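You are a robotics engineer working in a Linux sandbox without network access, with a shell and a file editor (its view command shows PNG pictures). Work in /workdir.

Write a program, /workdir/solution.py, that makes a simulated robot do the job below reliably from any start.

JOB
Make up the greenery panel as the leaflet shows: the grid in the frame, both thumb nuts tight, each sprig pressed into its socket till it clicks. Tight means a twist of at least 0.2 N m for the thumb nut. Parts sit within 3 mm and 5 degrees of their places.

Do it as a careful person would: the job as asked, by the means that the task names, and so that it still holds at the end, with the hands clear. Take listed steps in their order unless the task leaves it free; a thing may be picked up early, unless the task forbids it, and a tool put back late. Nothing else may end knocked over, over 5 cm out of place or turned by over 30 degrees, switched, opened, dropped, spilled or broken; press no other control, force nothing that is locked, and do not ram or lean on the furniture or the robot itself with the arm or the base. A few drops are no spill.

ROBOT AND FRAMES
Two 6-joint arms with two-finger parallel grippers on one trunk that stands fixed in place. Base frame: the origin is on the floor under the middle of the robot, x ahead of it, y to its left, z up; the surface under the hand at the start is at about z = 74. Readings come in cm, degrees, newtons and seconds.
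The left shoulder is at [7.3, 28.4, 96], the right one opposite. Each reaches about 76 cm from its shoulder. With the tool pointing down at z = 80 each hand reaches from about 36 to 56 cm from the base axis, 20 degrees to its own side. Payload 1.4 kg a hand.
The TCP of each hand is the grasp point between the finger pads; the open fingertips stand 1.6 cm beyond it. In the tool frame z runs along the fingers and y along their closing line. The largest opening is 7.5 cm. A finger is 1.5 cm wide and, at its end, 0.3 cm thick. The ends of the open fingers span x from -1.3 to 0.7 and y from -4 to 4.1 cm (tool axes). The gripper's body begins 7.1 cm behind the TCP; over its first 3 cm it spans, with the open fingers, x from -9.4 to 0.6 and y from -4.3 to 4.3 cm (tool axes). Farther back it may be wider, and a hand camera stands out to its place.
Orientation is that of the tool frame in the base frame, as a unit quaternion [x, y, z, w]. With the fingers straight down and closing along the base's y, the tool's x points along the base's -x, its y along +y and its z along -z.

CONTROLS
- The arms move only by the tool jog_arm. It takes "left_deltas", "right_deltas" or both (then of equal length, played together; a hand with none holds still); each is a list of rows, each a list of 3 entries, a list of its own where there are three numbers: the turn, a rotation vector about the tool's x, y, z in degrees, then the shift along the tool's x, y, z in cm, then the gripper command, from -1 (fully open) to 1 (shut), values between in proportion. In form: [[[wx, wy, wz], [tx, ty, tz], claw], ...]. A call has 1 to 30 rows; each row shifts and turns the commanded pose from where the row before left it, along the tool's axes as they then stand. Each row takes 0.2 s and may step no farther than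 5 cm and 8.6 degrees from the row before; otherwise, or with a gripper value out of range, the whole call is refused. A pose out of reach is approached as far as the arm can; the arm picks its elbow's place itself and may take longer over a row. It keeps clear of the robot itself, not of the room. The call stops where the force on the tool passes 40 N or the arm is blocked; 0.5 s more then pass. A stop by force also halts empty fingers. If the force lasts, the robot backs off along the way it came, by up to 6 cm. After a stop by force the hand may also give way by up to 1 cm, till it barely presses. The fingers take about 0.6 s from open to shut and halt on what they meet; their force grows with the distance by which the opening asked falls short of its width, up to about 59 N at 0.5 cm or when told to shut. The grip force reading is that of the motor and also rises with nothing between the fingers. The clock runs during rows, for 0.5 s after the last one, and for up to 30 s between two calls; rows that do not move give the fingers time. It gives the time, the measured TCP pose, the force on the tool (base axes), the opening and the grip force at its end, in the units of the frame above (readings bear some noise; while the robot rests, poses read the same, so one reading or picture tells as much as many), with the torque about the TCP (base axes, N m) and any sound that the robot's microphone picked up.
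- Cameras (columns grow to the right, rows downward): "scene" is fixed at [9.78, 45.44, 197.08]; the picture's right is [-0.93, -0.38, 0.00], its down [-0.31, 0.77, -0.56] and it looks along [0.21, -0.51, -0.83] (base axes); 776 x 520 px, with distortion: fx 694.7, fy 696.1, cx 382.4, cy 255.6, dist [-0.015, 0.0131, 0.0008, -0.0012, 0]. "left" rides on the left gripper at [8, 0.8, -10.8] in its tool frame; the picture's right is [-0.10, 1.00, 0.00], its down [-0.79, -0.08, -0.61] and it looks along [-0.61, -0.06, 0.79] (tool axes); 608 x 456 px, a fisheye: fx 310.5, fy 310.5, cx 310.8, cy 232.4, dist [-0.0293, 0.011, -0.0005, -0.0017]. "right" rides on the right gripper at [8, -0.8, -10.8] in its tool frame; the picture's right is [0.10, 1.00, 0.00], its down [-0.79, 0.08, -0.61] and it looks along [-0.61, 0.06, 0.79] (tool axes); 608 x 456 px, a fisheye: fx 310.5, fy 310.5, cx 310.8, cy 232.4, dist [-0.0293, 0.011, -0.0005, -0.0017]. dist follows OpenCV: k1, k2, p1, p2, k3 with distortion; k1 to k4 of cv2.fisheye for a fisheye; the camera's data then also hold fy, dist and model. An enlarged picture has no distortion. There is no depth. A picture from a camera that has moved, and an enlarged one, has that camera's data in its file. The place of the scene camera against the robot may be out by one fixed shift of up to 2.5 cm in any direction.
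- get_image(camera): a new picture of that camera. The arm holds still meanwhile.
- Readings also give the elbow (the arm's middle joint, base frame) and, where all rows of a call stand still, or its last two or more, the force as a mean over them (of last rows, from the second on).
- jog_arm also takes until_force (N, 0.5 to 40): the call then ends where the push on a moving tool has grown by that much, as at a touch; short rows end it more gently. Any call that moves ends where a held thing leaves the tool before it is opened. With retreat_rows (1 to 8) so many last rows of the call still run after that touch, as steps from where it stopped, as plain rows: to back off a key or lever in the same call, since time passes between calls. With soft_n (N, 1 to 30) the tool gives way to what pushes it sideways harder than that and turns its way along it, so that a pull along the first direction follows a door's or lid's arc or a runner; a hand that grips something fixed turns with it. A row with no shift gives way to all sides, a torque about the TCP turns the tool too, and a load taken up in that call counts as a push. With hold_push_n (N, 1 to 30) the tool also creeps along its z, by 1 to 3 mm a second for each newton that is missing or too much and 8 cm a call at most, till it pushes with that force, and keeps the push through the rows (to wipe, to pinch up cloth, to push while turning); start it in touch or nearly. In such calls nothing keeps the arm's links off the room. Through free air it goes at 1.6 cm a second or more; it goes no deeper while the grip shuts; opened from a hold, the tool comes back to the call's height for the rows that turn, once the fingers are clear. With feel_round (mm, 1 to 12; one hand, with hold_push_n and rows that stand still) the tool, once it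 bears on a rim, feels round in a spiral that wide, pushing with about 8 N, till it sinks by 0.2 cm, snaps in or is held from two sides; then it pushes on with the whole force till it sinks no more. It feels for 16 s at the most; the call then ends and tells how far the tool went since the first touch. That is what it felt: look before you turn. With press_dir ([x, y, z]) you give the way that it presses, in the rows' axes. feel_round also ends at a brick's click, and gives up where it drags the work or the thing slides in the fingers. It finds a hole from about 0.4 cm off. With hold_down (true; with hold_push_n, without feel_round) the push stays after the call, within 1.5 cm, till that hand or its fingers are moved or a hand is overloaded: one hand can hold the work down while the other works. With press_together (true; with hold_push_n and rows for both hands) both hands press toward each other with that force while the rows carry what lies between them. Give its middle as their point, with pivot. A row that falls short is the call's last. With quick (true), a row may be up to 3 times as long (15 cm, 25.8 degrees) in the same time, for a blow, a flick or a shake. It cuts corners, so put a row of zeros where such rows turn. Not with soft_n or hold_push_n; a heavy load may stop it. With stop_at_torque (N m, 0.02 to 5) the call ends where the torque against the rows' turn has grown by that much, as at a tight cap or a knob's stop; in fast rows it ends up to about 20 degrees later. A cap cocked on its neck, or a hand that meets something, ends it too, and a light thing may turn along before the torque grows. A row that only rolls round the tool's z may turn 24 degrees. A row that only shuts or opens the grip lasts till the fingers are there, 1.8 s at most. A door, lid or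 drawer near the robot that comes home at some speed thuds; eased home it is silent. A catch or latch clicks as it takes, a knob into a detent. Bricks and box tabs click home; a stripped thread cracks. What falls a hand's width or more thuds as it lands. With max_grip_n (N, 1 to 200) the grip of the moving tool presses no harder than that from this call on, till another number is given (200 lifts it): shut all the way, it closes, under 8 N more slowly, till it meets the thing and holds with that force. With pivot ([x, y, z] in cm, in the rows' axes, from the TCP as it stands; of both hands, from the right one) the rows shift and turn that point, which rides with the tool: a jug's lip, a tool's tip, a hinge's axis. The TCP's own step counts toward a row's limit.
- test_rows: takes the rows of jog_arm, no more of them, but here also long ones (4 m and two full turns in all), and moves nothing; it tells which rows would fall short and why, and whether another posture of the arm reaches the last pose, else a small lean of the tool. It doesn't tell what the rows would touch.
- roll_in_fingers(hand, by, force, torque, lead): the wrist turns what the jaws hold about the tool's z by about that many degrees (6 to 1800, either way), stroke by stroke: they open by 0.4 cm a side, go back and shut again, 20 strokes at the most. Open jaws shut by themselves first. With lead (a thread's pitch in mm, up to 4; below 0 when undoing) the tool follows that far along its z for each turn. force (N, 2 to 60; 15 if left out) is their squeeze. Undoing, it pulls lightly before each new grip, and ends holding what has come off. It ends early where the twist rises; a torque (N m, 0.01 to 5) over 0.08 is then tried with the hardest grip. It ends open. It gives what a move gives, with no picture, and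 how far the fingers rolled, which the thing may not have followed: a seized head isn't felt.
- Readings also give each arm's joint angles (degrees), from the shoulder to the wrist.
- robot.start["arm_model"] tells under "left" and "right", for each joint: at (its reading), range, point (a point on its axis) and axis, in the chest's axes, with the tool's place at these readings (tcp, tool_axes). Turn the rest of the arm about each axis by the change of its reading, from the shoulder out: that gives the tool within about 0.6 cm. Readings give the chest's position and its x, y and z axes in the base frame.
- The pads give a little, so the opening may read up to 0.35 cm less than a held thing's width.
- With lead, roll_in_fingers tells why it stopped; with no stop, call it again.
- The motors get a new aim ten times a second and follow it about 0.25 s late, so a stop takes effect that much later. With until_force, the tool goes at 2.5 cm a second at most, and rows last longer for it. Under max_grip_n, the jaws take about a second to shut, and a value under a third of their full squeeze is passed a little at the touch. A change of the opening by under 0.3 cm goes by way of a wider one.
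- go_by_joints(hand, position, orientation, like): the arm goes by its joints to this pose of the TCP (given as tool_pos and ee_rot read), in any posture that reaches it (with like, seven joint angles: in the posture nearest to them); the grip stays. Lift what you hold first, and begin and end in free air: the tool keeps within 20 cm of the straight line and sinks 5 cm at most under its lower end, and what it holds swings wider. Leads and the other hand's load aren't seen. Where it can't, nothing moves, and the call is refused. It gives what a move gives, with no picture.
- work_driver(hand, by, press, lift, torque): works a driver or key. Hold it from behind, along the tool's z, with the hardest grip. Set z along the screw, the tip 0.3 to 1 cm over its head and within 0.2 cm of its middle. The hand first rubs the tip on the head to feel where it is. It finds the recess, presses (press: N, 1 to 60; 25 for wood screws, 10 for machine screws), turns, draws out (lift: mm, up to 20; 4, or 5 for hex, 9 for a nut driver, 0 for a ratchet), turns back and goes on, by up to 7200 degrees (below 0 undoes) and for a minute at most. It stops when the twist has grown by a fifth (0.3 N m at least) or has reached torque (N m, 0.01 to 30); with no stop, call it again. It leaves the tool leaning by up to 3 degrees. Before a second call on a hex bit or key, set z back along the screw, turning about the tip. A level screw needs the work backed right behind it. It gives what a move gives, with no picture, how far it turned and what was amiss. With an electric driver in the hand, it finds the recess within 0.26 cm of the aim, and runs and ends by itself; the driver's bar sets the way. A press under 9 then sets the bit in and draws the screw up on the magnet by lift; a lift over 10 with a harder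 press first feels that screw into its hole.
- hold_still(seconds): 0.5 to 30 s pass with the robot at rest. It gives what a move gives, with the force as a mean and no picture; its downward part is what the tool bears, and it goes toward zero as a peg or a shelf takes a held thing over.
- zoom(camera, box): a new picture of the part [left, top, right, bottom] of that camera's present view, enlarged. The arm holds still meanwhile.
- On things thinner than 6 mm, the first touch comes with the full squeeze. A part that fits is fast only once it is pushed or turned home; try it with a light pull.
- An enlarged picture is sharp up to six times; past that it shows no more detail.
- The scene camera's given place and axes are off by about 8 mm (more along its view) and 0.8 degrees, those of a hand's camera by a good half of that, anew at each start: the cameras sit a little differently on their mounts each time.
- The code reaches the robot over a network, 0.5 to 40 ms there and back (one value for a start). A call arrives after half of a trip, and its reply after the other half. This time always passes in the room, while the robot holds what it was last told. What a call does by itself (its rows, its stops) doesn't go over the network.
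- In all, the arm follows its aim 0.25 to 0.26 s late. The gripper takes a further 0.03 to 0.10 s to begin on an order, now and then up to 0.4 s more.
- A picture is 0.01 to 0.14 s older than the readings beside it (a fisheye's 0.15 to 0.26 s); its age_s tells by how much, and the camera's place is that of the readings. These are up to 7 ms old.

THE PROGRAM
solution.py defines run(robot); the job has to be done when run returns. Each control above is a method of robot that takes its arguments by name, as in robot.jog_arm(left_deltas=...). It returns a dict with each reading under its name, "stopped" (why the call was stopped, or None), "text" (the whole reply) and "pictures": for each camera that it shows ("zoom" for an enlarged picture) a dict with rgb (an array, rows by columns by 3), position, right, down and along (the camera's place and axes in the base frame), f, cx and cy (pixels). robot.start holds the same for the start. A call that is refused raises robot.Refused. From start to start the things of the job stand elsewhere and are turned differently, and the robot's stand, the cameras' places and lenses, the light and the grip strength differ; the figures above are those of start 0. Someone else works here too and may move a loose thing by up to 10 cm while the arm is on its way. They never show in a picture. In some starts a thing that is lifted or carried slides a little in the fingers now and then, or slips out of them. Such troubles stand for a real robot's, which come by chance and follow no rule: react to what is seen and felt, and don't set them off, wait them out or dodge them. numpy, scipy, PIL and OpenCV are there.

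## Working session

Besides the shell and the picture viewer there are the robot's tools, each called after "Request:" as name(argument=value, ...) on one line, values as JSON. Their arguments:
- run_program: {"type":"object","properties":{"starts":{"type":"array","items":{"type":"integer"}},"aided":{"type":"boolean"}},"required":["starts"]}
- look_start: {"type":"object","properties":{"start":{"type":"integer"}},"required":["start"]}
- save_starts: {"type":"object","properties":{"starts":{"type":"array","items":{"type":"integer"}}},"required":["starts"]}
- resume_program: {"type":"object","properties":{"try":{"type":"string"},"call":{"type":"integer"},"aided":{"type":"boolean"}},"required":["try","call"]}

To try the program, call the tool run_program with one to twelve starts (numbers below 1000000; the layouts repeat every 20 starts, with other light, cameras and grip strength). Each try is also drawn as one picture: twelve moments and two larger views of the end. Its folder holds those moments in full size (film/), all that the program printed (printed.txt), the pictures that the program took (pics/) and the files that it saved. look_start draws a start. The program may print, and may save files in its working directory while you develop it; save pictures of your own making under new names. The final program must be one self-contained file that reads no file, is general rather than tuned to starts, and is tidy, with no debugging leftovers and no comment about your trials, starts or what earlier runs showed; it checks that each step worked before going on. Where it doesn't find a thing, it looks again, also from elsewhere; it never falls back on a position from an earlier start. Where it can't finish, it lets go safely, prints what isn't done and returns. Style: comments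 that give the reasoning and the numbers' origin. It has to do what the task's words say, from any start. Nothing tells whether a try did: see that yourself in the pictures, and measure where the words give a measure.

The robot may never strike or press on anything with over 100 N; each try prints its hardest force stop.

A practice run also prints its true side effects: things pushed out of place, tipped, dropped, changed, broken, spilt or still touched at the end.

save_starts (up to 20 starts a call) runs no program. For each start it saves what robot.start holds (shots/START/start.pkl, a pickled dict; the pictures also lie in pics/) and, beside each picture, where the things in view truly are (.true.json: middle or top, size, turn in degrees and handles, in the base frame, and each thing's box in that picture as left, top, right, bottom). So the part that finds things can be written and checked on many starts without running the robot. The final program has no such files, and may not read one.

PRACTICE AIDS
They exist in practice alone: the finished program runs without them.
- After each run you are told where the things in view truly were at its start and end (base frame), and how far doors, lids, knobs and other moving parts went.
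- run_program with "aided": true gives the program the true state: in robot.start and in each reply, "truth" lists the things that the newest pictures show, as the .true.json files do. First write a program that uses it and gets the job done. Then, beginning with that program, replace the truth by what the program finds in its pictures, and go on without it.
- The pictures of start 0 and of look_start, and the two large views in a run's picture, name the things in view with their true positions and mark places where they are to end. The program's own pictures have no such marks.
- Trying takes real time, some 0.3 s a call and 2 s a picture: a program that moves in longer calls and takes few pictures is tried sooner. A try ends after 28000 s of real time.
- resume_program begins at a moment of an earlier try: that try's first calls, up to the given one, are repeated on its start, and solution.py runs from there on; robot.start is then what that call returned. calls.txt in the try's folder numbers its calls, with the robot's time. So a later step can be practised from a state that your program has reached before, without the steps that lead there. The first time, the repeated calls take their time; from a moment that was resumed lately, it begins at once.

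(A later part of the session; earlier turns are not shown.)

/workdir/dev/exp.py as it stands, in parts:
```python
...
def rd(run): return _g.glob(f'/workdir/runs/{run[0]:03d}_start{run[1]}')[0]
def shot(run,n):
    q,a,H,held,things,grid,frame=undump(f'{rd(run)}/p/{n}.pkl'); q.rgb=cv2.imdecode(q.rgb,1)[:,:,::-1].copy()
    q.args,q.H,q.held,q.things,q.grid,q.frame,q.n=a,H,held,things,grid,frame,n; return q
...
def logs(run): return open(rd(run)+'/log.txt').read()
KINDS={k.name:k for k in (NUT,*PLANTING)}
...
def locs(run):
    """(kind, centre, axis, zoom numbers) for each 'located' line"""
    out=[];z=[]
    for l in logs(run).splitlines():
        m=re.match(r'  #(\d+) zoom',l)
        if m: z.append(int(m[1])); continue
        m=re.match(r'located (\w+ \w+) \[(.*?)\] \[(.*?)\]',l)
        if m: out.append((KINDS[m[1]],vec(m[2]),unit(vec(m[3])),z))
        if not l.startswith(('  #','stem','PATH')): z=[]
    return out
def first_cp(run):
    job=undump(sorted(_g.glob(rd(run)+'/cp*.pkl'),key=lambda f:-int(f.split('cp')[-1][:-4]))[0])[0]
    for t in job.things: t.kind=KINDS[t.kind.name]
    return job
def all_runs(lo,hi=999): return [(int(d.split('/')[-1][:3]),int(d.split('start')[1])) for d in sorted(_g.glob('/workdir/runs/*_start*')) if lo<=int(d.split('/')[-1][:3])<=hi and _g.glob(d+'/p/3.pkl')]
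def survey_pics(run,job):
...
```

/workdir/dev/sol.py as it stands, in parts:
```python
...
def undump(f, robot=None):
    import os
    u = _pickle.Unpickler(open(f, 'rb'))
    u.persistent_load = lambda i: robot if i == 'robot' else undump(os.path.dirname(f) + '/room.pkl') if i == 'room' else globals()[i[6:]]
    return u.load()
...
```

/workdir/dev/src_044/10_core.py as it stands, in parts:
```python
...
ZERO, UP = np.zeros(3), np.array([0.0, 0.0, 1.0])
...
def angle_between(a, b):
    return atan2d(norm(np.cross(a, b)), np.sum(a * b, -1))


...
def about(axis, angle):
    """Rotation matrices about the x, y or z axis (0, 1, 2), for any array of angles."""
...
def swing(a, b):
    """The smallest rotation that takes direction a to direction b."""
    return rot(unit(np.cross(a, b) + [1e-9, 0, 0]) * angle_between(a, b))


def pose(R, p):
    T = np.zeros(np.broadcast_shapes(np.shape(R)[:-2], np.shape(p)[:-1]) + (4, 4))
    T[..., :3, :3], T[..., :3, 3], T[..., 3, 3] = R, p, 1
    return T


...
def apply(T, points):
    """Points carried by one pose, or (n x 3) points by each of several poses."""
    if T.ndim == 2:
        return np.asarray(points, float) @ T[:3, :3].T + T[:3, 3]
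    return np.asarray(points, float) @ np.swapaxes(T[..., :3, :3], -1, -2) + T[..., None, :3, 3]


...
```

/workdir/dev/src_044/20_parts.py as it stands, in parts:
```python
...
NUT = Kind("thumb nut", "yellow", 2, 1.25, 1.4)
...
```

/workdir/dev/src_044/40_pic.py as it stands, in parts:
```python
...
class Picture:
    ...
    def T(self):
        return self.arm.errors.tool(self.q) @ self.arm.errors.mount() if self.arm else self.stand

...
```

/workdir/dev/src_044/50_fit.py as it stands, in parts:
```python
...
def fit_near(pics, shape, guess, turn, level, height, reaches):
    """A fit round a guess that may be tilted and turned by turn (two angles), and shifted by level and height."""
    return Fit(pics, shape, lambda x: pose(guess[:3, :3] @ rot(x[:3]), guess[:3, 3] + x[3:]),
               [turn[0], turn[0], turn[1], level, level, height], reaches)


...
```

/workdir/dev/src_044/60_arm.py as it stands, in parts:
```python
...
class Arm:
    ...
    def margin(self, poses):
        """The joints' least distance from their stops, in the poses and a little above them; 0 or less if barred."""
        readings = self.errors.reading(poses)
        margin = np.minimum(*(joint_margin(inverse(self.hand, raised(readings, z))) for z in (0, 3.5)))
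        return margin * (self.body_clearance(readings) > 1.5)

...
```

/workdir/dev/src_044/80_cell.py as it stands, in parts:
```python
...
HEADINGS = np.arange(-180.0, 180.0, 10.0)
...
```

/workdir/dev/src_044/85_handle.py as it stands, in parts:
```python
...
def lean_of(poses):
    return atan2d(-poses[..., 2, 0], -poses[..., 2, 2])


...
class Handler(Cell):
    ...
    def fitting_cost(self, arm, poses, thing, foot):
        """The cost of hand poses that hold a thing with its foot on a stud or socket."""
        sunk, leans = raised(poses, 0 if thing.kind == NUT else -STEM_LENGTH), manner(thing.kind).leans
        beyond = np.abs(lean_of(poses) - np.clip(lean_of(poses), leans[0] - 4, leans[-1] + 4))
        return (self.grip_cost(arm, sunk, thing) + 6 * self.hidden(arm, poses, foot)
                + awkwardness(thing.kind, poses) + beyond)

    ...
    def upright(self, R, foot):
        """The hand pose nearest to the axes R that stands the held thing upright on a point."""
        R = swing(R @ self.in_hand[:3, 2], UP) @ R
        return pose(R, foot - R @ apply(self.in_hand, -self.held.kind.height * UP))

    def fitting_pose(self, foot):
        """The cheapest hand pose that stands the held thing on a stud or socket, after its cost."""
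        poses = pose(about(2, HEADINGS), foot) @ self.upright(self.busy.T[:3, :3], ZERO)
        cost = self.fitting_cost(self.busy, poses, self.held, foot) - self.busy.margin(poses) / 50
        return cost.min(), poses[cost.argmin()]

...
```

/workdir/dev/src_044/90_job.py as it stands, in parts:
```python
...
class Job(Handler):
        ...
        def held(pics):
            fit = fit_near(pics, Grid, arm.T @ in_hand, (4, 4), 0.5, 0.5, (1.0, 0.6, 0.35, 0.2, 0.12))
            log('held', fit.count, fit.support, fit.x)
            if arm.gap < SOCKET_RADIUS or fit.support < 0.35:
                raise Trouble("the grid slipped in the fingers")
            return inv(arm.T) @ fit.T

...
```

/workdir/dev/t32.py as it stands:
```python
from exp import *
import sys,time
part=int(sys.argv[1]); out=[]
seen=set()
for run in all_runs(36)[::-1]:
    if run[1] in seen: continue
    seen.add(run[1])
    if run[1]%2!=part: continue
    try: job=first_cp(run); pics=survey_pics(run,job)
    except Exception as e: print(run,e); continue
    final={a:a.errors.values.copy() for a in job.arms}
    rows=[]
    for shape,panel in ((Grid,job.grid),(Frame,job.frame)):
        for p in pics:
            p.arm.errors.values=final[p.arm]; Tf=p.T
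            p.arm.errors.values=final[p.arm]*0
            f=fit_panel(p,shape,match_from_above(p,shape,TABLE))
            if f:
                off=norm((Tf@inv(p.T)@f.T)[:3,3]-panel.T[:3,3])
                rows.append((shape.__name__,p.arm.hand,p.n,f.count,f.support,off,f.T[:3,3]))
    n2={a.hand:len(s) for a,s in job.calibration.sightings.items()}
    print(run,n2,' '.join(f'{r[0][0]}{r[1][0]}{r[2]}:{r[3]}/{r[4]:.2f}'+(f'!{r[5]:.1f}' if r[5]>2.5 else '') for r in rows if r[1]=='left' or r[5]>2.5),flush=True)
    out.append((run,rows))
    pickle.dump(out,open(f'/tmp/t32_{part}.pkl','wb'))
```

View /workdir/view/b.png

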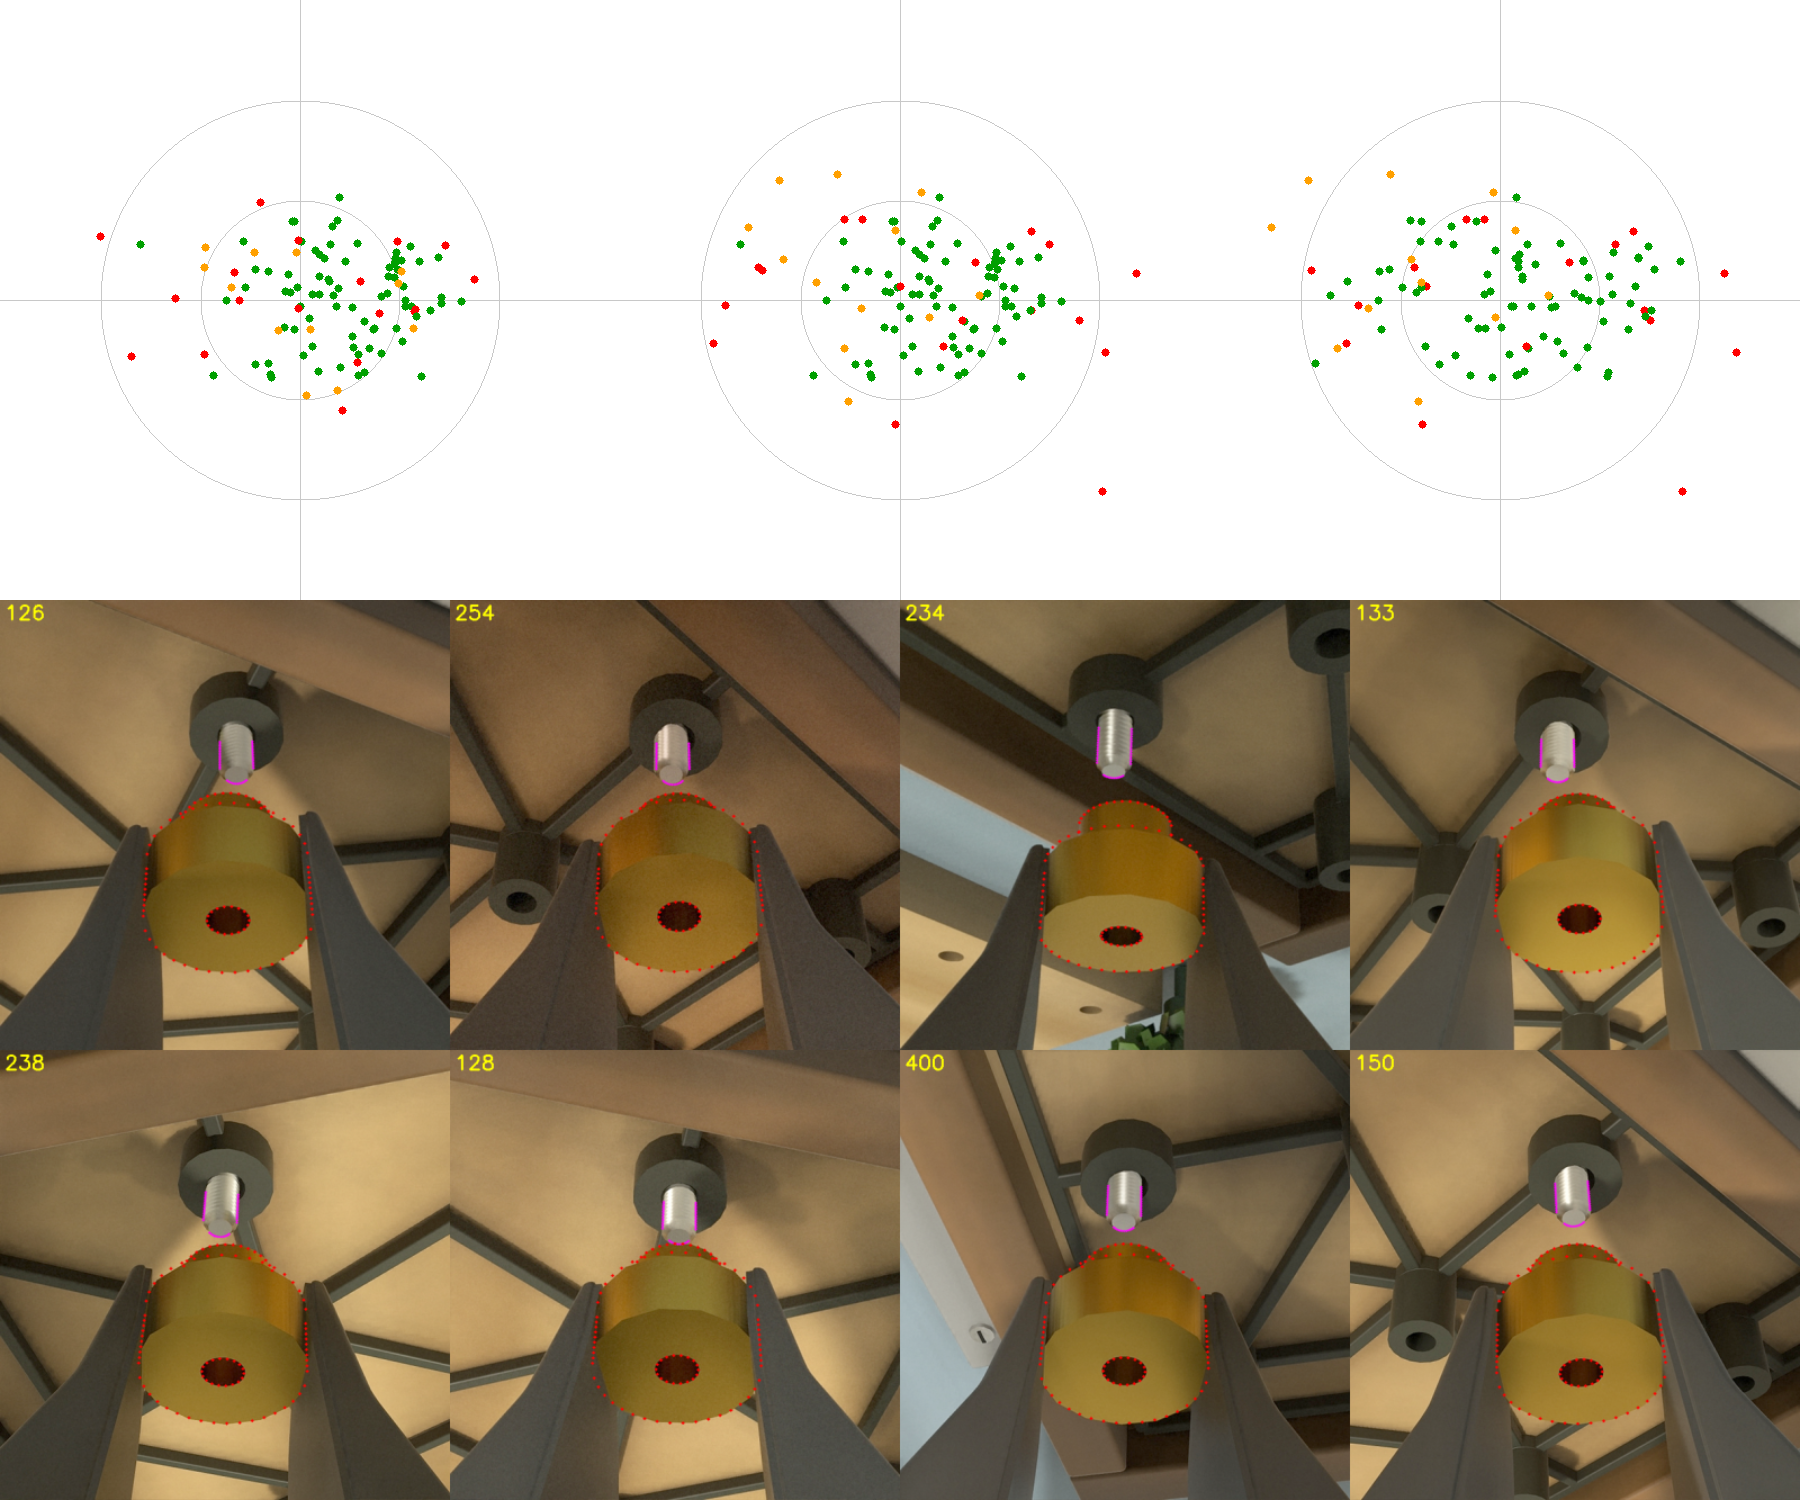

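```bash
cd /workdir/dev; pkill -f t32.py; cat > t37.py <<'E'
from t35 import *
import sys
part=int(sys.argv[1]); k=0
for run in all_runs(30):
    for kind,c,axis,zs in locs(run):
        if kind!=NUT or len(zs)<2: continue
        plain=axis[2]>.99 and abs(c[2]-75.45)<.15 and run!=(44,125)
        k+=1
        if k%2!=part or plain and k%10>1: continue
        try: zooms=[shot(run,n) for n in zs[-4:]]
        except Exception as e: continue
        s=f'{run} {zs[-4:][0]} was {c[2]:.2f} {axis[2]:.0f} |'
        for zz in ([zooms[:2]] + [zooms]*(len(zooms)>2)):
          for shape in (Nut2,):
            axes = [UP, -UP, *(about(2, HEADINGS[::3]) @ [1, 0, 0])]
            c0=np.array([round(c[0]*2)/2,round(c[1]*2)/2,75.4 if c[2]<75.85 else 76.3])
            try: fits=[fit_near(zz, shape, pose(swing(UP, a), c0), (10, 0), 1, 1, (1.0, 0.6, 0.3, 0.2)) for a in axes]
            except Exception as e: s+=str(e)[:30]; continue
            side=max(fits[2:],key=lambda f:f.support)
            s+=' '.join(f'{f.support:.2f}({f.T[2,3]:.1f},{f.T[2,2]:.1f})' for f in (*fits[:2],side))+' | '
        print(s,flush=True)
E
OMP_NUM_THREADS=1 timeout 500 python3 t37.py 0 > /tmp/a0 2>&1 & OMP_NUM_THREADS=1 timeout 500 python3 t37.py 1 > /tmp/a1 2>&1; wait; sort /tmp/a0 /tmp/a1
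```

```text
(34, 45) 117 was 75.53 1 |0.94(75.5,1.0) 0.73(75.5,-1.0) 0.54(75.6,0.0) | 
(34, 50) 251 was 75.53 1 |0.85(75.5,1.0) 0.49(75.1,-1.0) 0.52(75.3,-0.1) | 
(34, 51) 110 was 75.43 1 |0.97(75.4,1.0) 0.74(75.3,-1.0) 0.60(75.5,-0.0) | 
(35, 57) 112 was 75.49 1 |0.89(75.5,1.0) 0.72(75.5,-1.0) 0.62(75.4,-0.1) | 
(36, 31) 100 was 75.32 1 |0.88(75.3,1.0) 0.58(75.3,-1.0) 0.51(75.1,-0.2) | 
(36, 31) 129 was 76.83 1 |0.49(77.2,1.0) 0.36(76.9,-1.0) 0.46(77.2,-0.2) | 
(36, 33) 273 was 75.82 0 |0.40(75.9,1.0) 0.41(75.9,-1.0) 0.79(76.1,0.0) | 
(36, 33) 307 was 75.21 0 |0.49(75.3,1.0) 0.39(75.2,-1.0) 0.83(75.2,0.1) | 
(36, 33) 339 was 75.20 -0 |0.49(75.4,1.0) 0.53(75.1,-1.0) 0.84(75.2,-0.0) | 
(36, 33) 373 was 75.21 -0 |0.49(75.3,1.0) 0.48(74.9,-1.0) 0.82(75.2,0.0) | 
(36, 33) 408 was 75.19 -0 |0.50(75.3,1.0) 0.48(74.9,-1.0) 0.84(75.2,-0.0) | 
(36, 33) 442 was 75.20 0 |0.49(75.3,1.0) 0.49(74.9,-1.0) 0.85(75.2,0.0) | 
(36, 33) 475 was 75.19 -0 |0.46(75.3,1.0) 0.48(74.9,-1.0) 0.84(75.2,-0.0) | 
(36, 33) 508 was 75.23 0 |0.48(75.3,1.0) 0.47(75.0,-1.0) 0.84(75.2,0.0) | 
(36, 33) 543 was 75.18 0 |0.46(75.3,1.0) 0.52(74.9,-1.0) 0.81(75.2,-0.0) | 
(36, 33) 576 was 75.22 0 |0.52(75.3,1.0) 0.51(74.9,-1.0) 0.88(75.2,0.0) | 
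(36, 33) 610 was 75.25 0 |0.54(75.4,1.0) 0.51(75.0,-1.0) 0.90(75.3,0.0) | 
(36, 33) 645 was 75.21 -0 |0.54(75.3,1.0) 0.47(74.9,-1.0) 0.86(75.2,0.0) | 
(36, 33) 679 was 75.18 -0 |0.53(75.3,1.0) 0.47(74.9,-1.0) 0.90(75.2,0.0) | 
(36, 38) 103 was 75.45 1 |0.94(75.4,1.0) 0.71(75.4,-1.0) 0.57(75.5,0.0) | 
(36, 38) 128 was 75.88 0 |0.35(76.5,1.0) 0.37(75.9,-1.0) 0.57(76.2,0.3) | 
(36, 38) 151 was 75.95 1 |0.46(76.0,1.0) 0.36(75.7,-1.0) 0.68(76.0,0.4) | 
(36, 38) 186 was 75.11 0 |0.45(75.2,1.0) 0.53(74.9,-1.0) 0.69(75.1,-0.0) | 
(36, 38) 224 was 75.15 0 |0.53(75.0,1.0) 0.67(74.9,-1.0) 0.86(75.1,0.0) | 
(36, 38) 313 was 75.17 0 |0.57(75.1,1.0) 0.59(75.2,-1.0) 0.80(75.2,0.3) | 
(36, 38) 346 was 75.19 0 |0.61(75.1,1.0) 0.62(75.0,-1.0) 0.92(75.2,0.0) | 
(36, 58) 214 was 75.26 0 |0.24(75.5,1.0) 0.34(75.1,-1.0) 0.66(75.3,0.2) | 
(36, 58) 281 was 75.22 0 |0.35(75.4,1.0) 0.36(75.1,-1.0) 0.64(75.2,0.3) | 
(36, 58) 348 was 75.30 0 |0.23(75.6,1.0) 0.28(75.1,-1.0) 0.78(75.3,0.4) | 
(36, 58) 415 was 75.25 0 |0.24(75.3,1.0) 0.26(75.2,-1.0) 0.88(75.3,0.4) | 
(36, 58) 481 was 75.29 0 |0.40(75.3,1.0) 0.33(75.1,-1.0) 0.61(75.3,0.1) | 
(36, 58) 547 was 75.22 -0 |0.41(75.2,1.0) 0.42(75.2,-1.0) 0.61(75.2,-0.1) | 
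(37, 26) 129 was 75.61 1 |0.95(75.6,1.0) 0.72(75.6,-1.0) 0.58(75.7,0.0) | 
(37, 26) 167 was 77.62 1 |0.61(77.6,1.0) 0.39(77.1,-1.0) 0.45(77.4,-0.0) | 
(37, 26) 179 was 77.66 1 |0.42(77.2,1.0) 0.44(77.2,-1.0) 0.40(77.3,0.0) | 
(37, 26) 267 was 77.77 1 |0.28(77.1,1.0) 0.72(77.7,-1.0) 0.53(77.7,-0.0) | 
(37, 26) 360 was 75.51 1 |0.92(75.5,1.0) 0.63(75.4,-1.0) 0.62(75.5,-0.0) | 
(37, 30) 110 was 75.28 1 |0.74(75.3,1.0) 0.52(75.3,-1.0) 0.55(75.0,-0.2) | 
(37, 30) 143 was 77.46 0 |0.40(76.5,1.0) 0.32(76.6,-1.0) 0.38(76.7,0.0) | 
(37, 30) 156 was 75.76 -1 |0.45(76.0,1.0) 0.80(75.8,-0.9) 0.49(75.9,-0.1) | 
(37, 30) 171 was 75.95 1 |0.42(76.1,1.0) 0.49(75.7,-1.0) 0.51(76.0,-0.1) | 
(37, 30) 278 was 74.69 1 |0.63(74.9,1.0) 0.92(74.6,-1.0) 0.59(74.9,-0.0) | 
(37, 30) 292 was 75.85 1 |0.36(75.9,1.0) 0.48(75.4,-1.0) 0.37(75.6,-0.0) | 
(37, 30) 301 was 74.63 -0 |0.54(74.6,1.0) 0.82(74.4,-1.0) 0.56(74.6,-0.1) | 
(37, 30) 338 was 75.18 0 |0.36(75.3,1.0) 0.36(75.0,-1.0) 0.68(75.1,0.4) | 
(37, 30) 372 was 75.21 1 |0.88(75.2,1.0) 0.59(75.2,-1.0) 0.51(75.0,-0.1) | 
(37, 33) 155 was 77.80 1 |0.43(77.1,1.0) 0.46(77.0,-1.0) 0.42(77.3,-0.2) | 
(37, 33) 229 was 76.39 1 |0.97(76.4,1.0) 0.73(76.4,-1.0) 0.54(76.4,0.0) | 
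(37, 54) 349 was 75.46 1 |0.93(75.4,1.0) 0.66(75.4,-1.0) 0.65(75.4,-0.1) | 
(37, 54) 399 was 76.12 0 |0.51(76.2,1.0) 0.46(76.1,-1.0) 0.83(76.1,0.0) | 
(38, 74) 110 was 75.26 1 |0.75(75.3,1.0) 0.51(75.3,-1.0) 0.54(75.0,-0.2) | 
(38, 75) 220 was 75.39 1 |0.94(75.4,1.0) 0.61(75.4,-1.0) 0.54(75.4,-0.0) | 
(38, 76) 109 was 75.46 1 |0.85(75.5,1.0) 0.57(75.5,-1.0) 0.58(75.2,-0.2) | 
(38, 76) 181 was 76.00 -0 |0.43(76.1,1.0) 0.45(75.7,-1.0) 0.66(75.9,-0.0) | 0.39(76.2,1.0) 0.38(76.0,-1.0) 0.62(76.0,-0.0) | 
(38, 76) 212 was 75.96 -0 |0.42(76.1,1.0) 0.40(76.0,-1.0) 0.73(76.0,-0.0) | 0.47(76.2,1.0) 0.32(75.9,-1.0) 0.63(76.0,-0.0) | 
(38, 76) 258 was 75.18 0 |0.50(75.2,1.0) 0.41(75.0,-1.0) 0.89(75.2,0.0) | 0.41(75.3,1.0) 0.41(75.0,-1.0) 0.76(75.2,0.0) | 
(38, 77) 267 was 75.22 1 |0.91(75.2,1.0) 0.52(75.2,-1.0) 0.56(75.0,-0.2) | 
(38, 78) 116 was 75.52 1 |0.94(75.5,1.0) 0.73(75.5,-1.0) 0.57(75.6,0.0) | 
(38, 78) 138 was 75.44 1 |0.88(75.4,1.0) 0.60(75.2,-1.0) 0.52(75.3,-0.1) | 
(39, 64) 155 was 76.12 -0 |0.52(76.4,1.0) 0.40(76.2,-1.0) 0.89(76.3,-0.2) | 0.40(76.2,1.0) 0.43(76.2,-1.0) 0.70(76.1,-0.2) | 
(39, 64) 197 was 75.15 -0 |0.42(75.1,1.0) 0.54(74.9,-1.0) 0.67(75.2,0.1) | 0.39(75.2,1.0) 0.42(74.9,-1.0) 0.63(75.2,-0.0) | 
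(39, 64) 354 was 75.52 1 |0.90(75.5,1.0) 0.63(75.5,-1.0) 0.56(75.3,-0.2) | 
(39, 65) 120 was 75.46 1 |0.96(75.5,1.0) 0.75(75.4,-1.0) 0.55(75.5,-0.1) | 
(39, 65) 158 was 76.09 -0 |0.40(76.2,1.0) 0.33(76.1,-1.0) 0.80(76.1,-0.2) | 0.40(76.3,1.0) 0.35(76.1,-1.0) 0.73(76.1,-0.2) | 
(39, 65) 338 was 75.21 -0 |0.33(75.2,1.0) 0.51(74.9,-1.0) 0.85(75.1,-0.1) | 0.43(75.2,1.0) 0.43(74.9,-1.0) 0.74(75.2,-0.0) | 
(39, 65) 397 was 75.19 0 |0.48(75.3,1.0) 0.39(75.0,-1.0) 0.91(75.2,0.1) | 0.42(75.2,1.0) 0.46(74.9,-1.0) 0.62(75.2,0.0) | 
(39, 65) 430 was 75.16 0 |0.48(75.2,1.0) 0.46(74.9,-1.0) 0.88(75.2,0.0) | 0.34(75.2,1.0) 0.38(75.0,-1.0) 0.82(75.2,0.0) | 
(39, 65) 472 was 75.21 -0 |0.52(75.3,1.0) 0.63(74.9,-1.0) 0.81(75.1,-0.0) | 0.46(75.3,1.0) 0.50(74.9,-1.0) 0.71(75.2,-0.0) | 
(39, 70) 112 was 75.28 1 |0.70(75.3,1.0) 0.51(75.3,-1.0) 0.49(75.0,-0.2) | 
(39, 70) 226 was 75.48 1 |0.92(75.5,1.0) 0.63(75.4,-1.0) 0.58(75.5,0.2) | 
(39, 70) 272 was 76.07 -0 |0.32(76.1,1.0) 0.40(75.9,-1.0) 0.72(76.0,-0.0) | 0.48(76.2,1.0) 0.33(76.1,-1.0) 0.73(76.1,-0.0) | 
(39, 70) 322 was 75.22 -0 |0.51(75.3,1.0) 0.40(75.2,-1.0) 0.71(75.3,-0.0) | 0.47(75.4,1.0) 0.45(75.1,-1.0) 0.75(75.2,-0.0) | 
(40, 83) 113 was 75.36 1 |0.86(75.4,1.0) 0.61(75.3,-1.0) 0.57(75.0,-0.2) | 
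(40, 83) 224 was 75.38 1 |0.96(75.4,1.0) 0.71(75.3,-1.0) 0.59(75.4,0.0) | 
(40, 91) 108 was 75.42 1 |0.72(75.4,1.0) 0.65(75.3,-1.0) 0.59(75.5,0.0) | 
(40, 91) 225 was 75.34 1 |0.91(75.3,1.0) 0.53(75.3,-1.0) 0.58(75.2,0.1) | 
(41, 94) 281 was 75.30 1 |0.87(75.3,1.0) 0.58(75.2,-1.0) 0.56(75.3,-0.1) | 
(41, 95) 107 was 75.61 1 |0.94(75.6,1.0) 0.78(75.6,-1.0) 0.55(75.6,-0.0) | 
(41, 95) 220 was 75.37 1 |0.93(75.4,1.0) 0.61(75.3,-1.0) 0.52(75.3,-0.0) | 
(41, 97) 277 was 75.25 1 |0.90(75.2,1.0) 0.47(75.1,-1.0) 0.55(75.0,-0.2) | 
(41, 99) 239 was 75.23 1 |0.76(75.2,1.0) 0.61(75.2,-1.0) 0.53(74.9,0.1) | 
(42, 101) 119 was 75.54 1 |0.92(75.5,1.0) 0.72(75.5,-1.0) 0.51(75.6,-0.1) | 
(42, 103) 278 was 75.14 -0 |0.49(75.1,1.0) 0.40(75.0,-1.0) 0.86(75.1,-0.0) | 0.37(75.1,1.0) 0.32(75.0,-1.0) 0.68(75.2,-0.0) | 
(42, 103) 299 was 75.10 -0 |0.38(75.0,1.0) 0.35(75.0,-1.0) 0.69(75.0,-0.0) | 0.41(75.1,1.0) 0.37(75.2,-1.0) 0.74(75.1,-0.0) | 
(42, 103) 338 was 75.15 -0 |0.48(75.4,1.0) 0.60(75.1,-1.0) 0.84(75.2,0.0) | 0.43(75.2,1.0) 0.49(75.0,-1.0) 0.66(75.1,0.0) | 
(42, 105) 262 was 75.42 1 |0.92(75.4,1.0) 0.62(75.3,-1.0) 0.53(75.4,0.1) | 
(42, 106) 121 was 75.58 1 |0.95(75.6,1.0) 0.71(75.6,-1.0) 0.60(75.7,0.0) | 
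(42, 106) 171 was 75.17 0 |0.44(75.1,1.0) 0.52(74.9,-1.0) 0.79(75.1,0.0) | 0.42(75.1,1.0) 0.35(74.9,-1.0) 0.75(75.2,0.0) | 
(42, 106) 214 was 75.21 0 |0.53(75.0,1.0) 0.61(75.0,-1.0) 0.88(75.2,0.0) | 0.42(75.2,1.0) 0.49(74.9,-1.0) 0.83(75.2,-0.0) | 
(42, 107) 285 was 75.26 1 |0.88(75.3,1.0) 0.53(75.2,-1.0) 0.55(75.0,-0.3) | 
(42, 110) 111 was 75.31 1 |0.89(75.3,1.0) 0.63(75.3,-1.0) 0.54(75.0,-0.2) | 
(42, 110) 133 was 75.33 1 |0.78(75.3,1.0) 0.45(75.3,-1.0) 0.50(75.2,-0.0) | 
(43, 107) 264 was 75.29 1 |0.85(75.3,1.0) 0.53(75.3,-1.0) 0.51(75.2,0.0) | 
(43, 110) 253 was 75.37 1 |0.91(75.4,1.0) 0.67(75.3,-1.0) 0.61(75.4,-0.1) | 
(43, 111) 110 was 75.34 1 |0.78(75.3,1.0) 0.66(75.2,-1.0) 0.56(75.4,-0.0) | 
(43, 114) 238 was 75.29 1 |0.84(75.3,1.0) 0.54(75.2,-1.0) 0.55(75.3,-0.0) | 
(43, 115) 112 was 75.59 1 |0.99(75.6,1.0) 0.75(75.6,-1.0) 0.58(75.7,0.0) | 
(43, 115) 220 was 75.42 1 |0.92(75.4,1.0) 0.65(75.4,-1.0) 0.56(75.1,-0.2) | 
(44, 121) 235 was 75.22 1 |0.82(75.2,1.0) 0.57(75.3,-1.0) 0.57(75.2,-0.1) | 
(44, 124) 228 was 75.35 1 |0.94(75.3,1.0) 0.61(75.3,-1.0) 0.54(75.1,-0.1) | 
(44, 124) 352 was 75.42 1 |0.90(75.4,1.0) 0.68(75.4,-1.0) 0.60(75.2,0.1) | 
(44, 125) 110 was 75.48 1 |0.95(75.5,1.0) 0.74(75.5,-1.0) 0.54(75.5,-0.1) | 
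(44, 125) 215 was 74.84 1 |0.55(74.9,1.0) 0.77(74.5,-1.0) 0.54(74.7,0.1) | 
(44, 125) 281 was 75.52 1 |0.94(75.5,1.0) 0.68(75.5,-1.0) 0.62(75.6,0.0) | 
(44, 125) 303 was 75.52 1 |0.74(75.4,1.0) 0.43(74.9,-1.0) 0.51(75.3,0.1) | 
(44, 125) 417 was 74.55 -1 |0.42(75.2,1.0) 0.94(74.5,-1.0) 0.68(74.8,0.2) | 0.48(75.2,1.0) 0.93(74.5,-1.0) 0.52(74.7,0.1) | 
(44, 125) 460 was 75.27 1 |0.55(75.2,1.0) 0.50(75.3,-1.0) 0.62(75.1,0.3) | 
(44, 125) 526 was 75.43 1 |0.65(75.4,1.0) 0.92(75.5,-1.0) 0.57(75.7,-0.1) | 0.64(75.4,1.0) 0.91(75.5,-1.0) 0.53(75.5,-0.0) | 
(44, 125) 599 was 74.61 1 |0.60(75.2,1.0) 0.95(74.6,-1.0) 0.51(74.9,-0.1) | 
(44, 125) 660 was 74.54 1 |0.55(75.2,1.0) 0.86(74.5,-1.0) 0.65(74.7,-0.0) | 0.41(75.0,1.0) 0.76(74.6,-1.0) 0.49(74.7,-0.0) | 
(44, 125) 733 was 74.81 1 |0.52(75.4,1.0) 0.85(74.6,-1.0) 0.67(74.9,-0.0) | 
(44, 125) 802 was 74.53 1 |0.49(75.2,1.0) 0.89(74.5,-1.0) 0.55(74.8,0.1) | 
(44, 127) 258 was 75.24 1 |0.84(75.2,1.0) 0.48(75.2,-1.0) 0.51(75.1,0.1) | 
(44, 128) 227 was 75.30 1 |0.92(75.3,1.0) 0.61(75.3,-1.0) 0.52(75.1,-0.2) | 
(44, 129) 110 was 75.43 1 |0.95(75.4,1.0) 0.68(75.4,-1.0) 0.61(75.4,-0.1) | 
```

```bash
cd /workdir/dev; sed -n 230,290p ../src/60_arm.py; cat > t38.py <<'E'
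from exp import *
import os
cs=[]
for run in all_runs(40):
    L=logs(run); job=first_cp(run); nums=sorted(int(f[:-4]) for f in os.listdir(rd(run)+'/p'))
    for m in re.finditer(r'#(\d+) zoom\n(?: inhand.*\n| OTHER.*\n)+(?:  #\d+ look\n)? (?:grid|socket).*\n((?:.*\n){1,4})',L):
        n=int(m[1]); nx=[k for k in nums if k>n]
        if not nx: continue
        z=undump(f'{rd(run)}/p/{n}.pkl'); H=undump(f'{rd(run)}/p/{nx[0]}.pkl')[2]
        arm=z[0].arm; job.things=z[4]; job.held=z[3]; job.grid=z[5]; job.busy=arm; job.in_hand=H
        for t in [*job.things,job.held]: t.kind=KINDS[t.kind.name]
        foot=apply(arm.T@z[2],-job.held.kind.height*UP)-0.9*UP
        T=job.upright(arm.T[:3,:3],foot); c=job.fitting_cost(arm,T[None],job.held,foot)[0]; cs.append(c)
        if c>11: print(run,n,job.held.kind.name,f'{c:.1f} margin {arm.margin(T):.1f} lean {lean_of(T):.0f} turned {angle_between(H[:3,2],z[2][:3,2]):.0f} best {job.fitting_pose(foot)[0]:.1f}',m[2].replace('\n','|')[:90])
print(len(cs),np.percentile(cs,[50,90,97]))
E
python3 t38.py
```

```text
        for _ in range(4):
            path[:, :3, 3] += outward * np.maximum(1.5 - self.body_clearance(self.errors.reading(path)), 0)[:, None]
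        return path

    def body_clearance(self, readings):
        """How far the camera is from where the robot stops it: 11 cm from the arm's foot and 2 cm from the plate."""
        camera = (readings @ [9.0, 0, -12.8, 1])[..., :3]
        off_plate = camera - np.clip(camera, [*PLATE_LOW, 0], [*PLATE_HIGH, PLATE_TOP])
        return np.minimum(norm((camera - shoulder(self.hand))[..., :2]) - 11, norm(off_plate) - 2)

    def margin(self, poses):
        """The joints' least distance from their stops, in the poses and a little above them; 0 or less if barred."""
        readings = self.errors.reading(poses)
        margin = np.minimum(*(joint_margin(inverse(self.hand, raised(readings, z))) for z in (0, 3.5)))
        return margin * (self.body_clearance(readings) > 1.5)

    def is_at(self, T):
        off = inv(self.T) @ T
        return norm(off[:3, 3]) < 1.2 and norm(rotvec(off[:3, :3])) < 4

    def reachable(self, poses):
        """The poses, drawn in toward the shoulder and tilted as far as the joints' ranges demand."""
        inward = unit((shoulder(self.hand) - poses[:, :3, 3]) * [1, 1, 0])
        for _ in range(40):
            q = inverse(self.hand, self.errors.reading(poses))
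            too_far = q[:, 2:3] < JOINT_LOW[2]
            if not too_far.any():
                break
            poses = shift(0.4 * too_far * inward) @ poses
        return self.errors.tool(np.clip(q, JOINT_LOW, JOINT_HIGH))

    def shy(self):
        """Back away upward and toward the middle of the arm's reach: nothing stands there."""
        offset = (self.T[:3, 3] - shoulder(self.hand)) * [1, 1, 0]
        self.move_by(np.clip(32 - norm(offset), -4, 4) * unit(offset) + 3 * UP, 1.0)

Traceback (most recent call last):
  File "/workdir/dev/t38.py", line 13, in <module>
    T=job.upright(arm.T[:3,:3],foot); c=job.fitting_cost(arm,T[None],job.held,foot)[0]; cs.append(c)
                                        ~~~~~~~~~~~~~~~~^^^^^^^^^^^^^^^^^^^^^^^^^^^
  File "/workdir/dev/sol.py", line 1646, in fitting_cost
    return (self.grip_cost(arm, sunk, thing) + 6 * self.hidden(arm, poses, foot)
            ~~~~~~~~~~~~~~^^^^^^^^^^^^^^^^^^
  File "/workdir/dev/sol.py", line 1640, in grip_cost
    return np.maximum(*(self.cost(arm, backed(poses, d), how.opening, thing) for d in (0, how.hover / 2)))
           ~~~~~~~~~~^^^^^^^^^^^^^^^^^^^^^^^^^^^^^^^^^^^^^^^^^^^^^^^^^^^^^^^^^^^^^^^^^^^^^^^^^^^^^^^^^^^^^
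  File "/workdir/dev/sol.py", line 1640, in <genexpr>
    return np.maximum(*(self.cost(arm, backed(poses, d), how.opening, thing) for d in (0, how.hover / 2)))
                        ~~~~~~~~~^^^^^^^^^^^^^^^^^^^^^^^^^^^^^^^^^^^^^^^^^^^
  File "/workdir/dev/sol.py", line 1412, in cost
    lack = np.maximum(1.0 - self.clearance(arm, poses[able], gap, ignore), 0)
                            ~~~~~~~~~~~~~~^^^^^^^^^^^^^^^^^^^^^^^^^^^^^^^
  File "/workdir/dev/sol.py", line 1401, in clearance
    for centre, radius in sum((thing.balls() for thing in self.things if thing is not ignore), self.sockets):
                                                                                               ^^^^^^^^^^^^
AttributeError: 'Job' object has no attribute 'sockets'
```

```bash
cd /workdir/dev; sed -i 's/job=first_cp(run); nums/job=first_cp(run); job.sockets=[]; nums/' t38.py; python3 t38.py 2>&1 | cut -c1-200
```

```text
Traceback (most recent call last):
  File "/workdir/dev/t38.py", line 5, in <module>
    L=logs(run); job=first_cp(run); job.sockets=[]; nums=sorted(int(f[:-4]) for f in os.listdir(rd(run)+'/p'))
                     ~~~~~~~~^^^^^
  File "/workdir/dev/exp.py", line 59, in first_cp
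    job=undump(sorted(_g.glob(rd(run)+'/cp*.pkl'),key=lambda f:-int(f.split('cp')[-1][:-4]))[0])[0]
               ~~~~~~~~~~~~~~~~~~~~~~~~~~~~~~~~~~~~~~~~~~~~~~~~~~~~~~~~~~~~~~~~~~~~~~~~~~~~~^^^
IndexError: list index out of range
```

```bash
cd /workdir/dev; sed -i "s/and _g.glob(d+'\/p\/3.pkl')\]/and _g.glob(d+'\/p\/3.pkl') and _g.glob(d+'\/cp*.pkl')]/" exp.py; python3 t38.py 2>&1 | cut -c1-200
```

```text
(40, 91) 1156 boxwood sprig 29.6 margin 52.3 lean 12 turned 3 best 13.6  sunk [0.22 0.06 0.06] [-3.4, -3.5, 9.4]| felt [0.24 0.   0.02] [-1.6, -3.3, 5.2]| RIM 0.0
(42, 106) 1569 boxwood sprig 14.9 margin 39.6 lean 7 turned 6 best 13.8  sunk [ 0.16 -0.   -0.87] [2.7, 2.1, 2.6]| press [-0.03  0.12 -0.29] [-0.87  0.13  0.37] 6
(44, 125) 478 thumb nut inf margin -3.1 lean -30 turned 37 best 1.9   NOTE 482 right hand out of reach, approached as far as the arm can: row 2 (row 2: joint 
531 [0.13 2.82 5.09]
```

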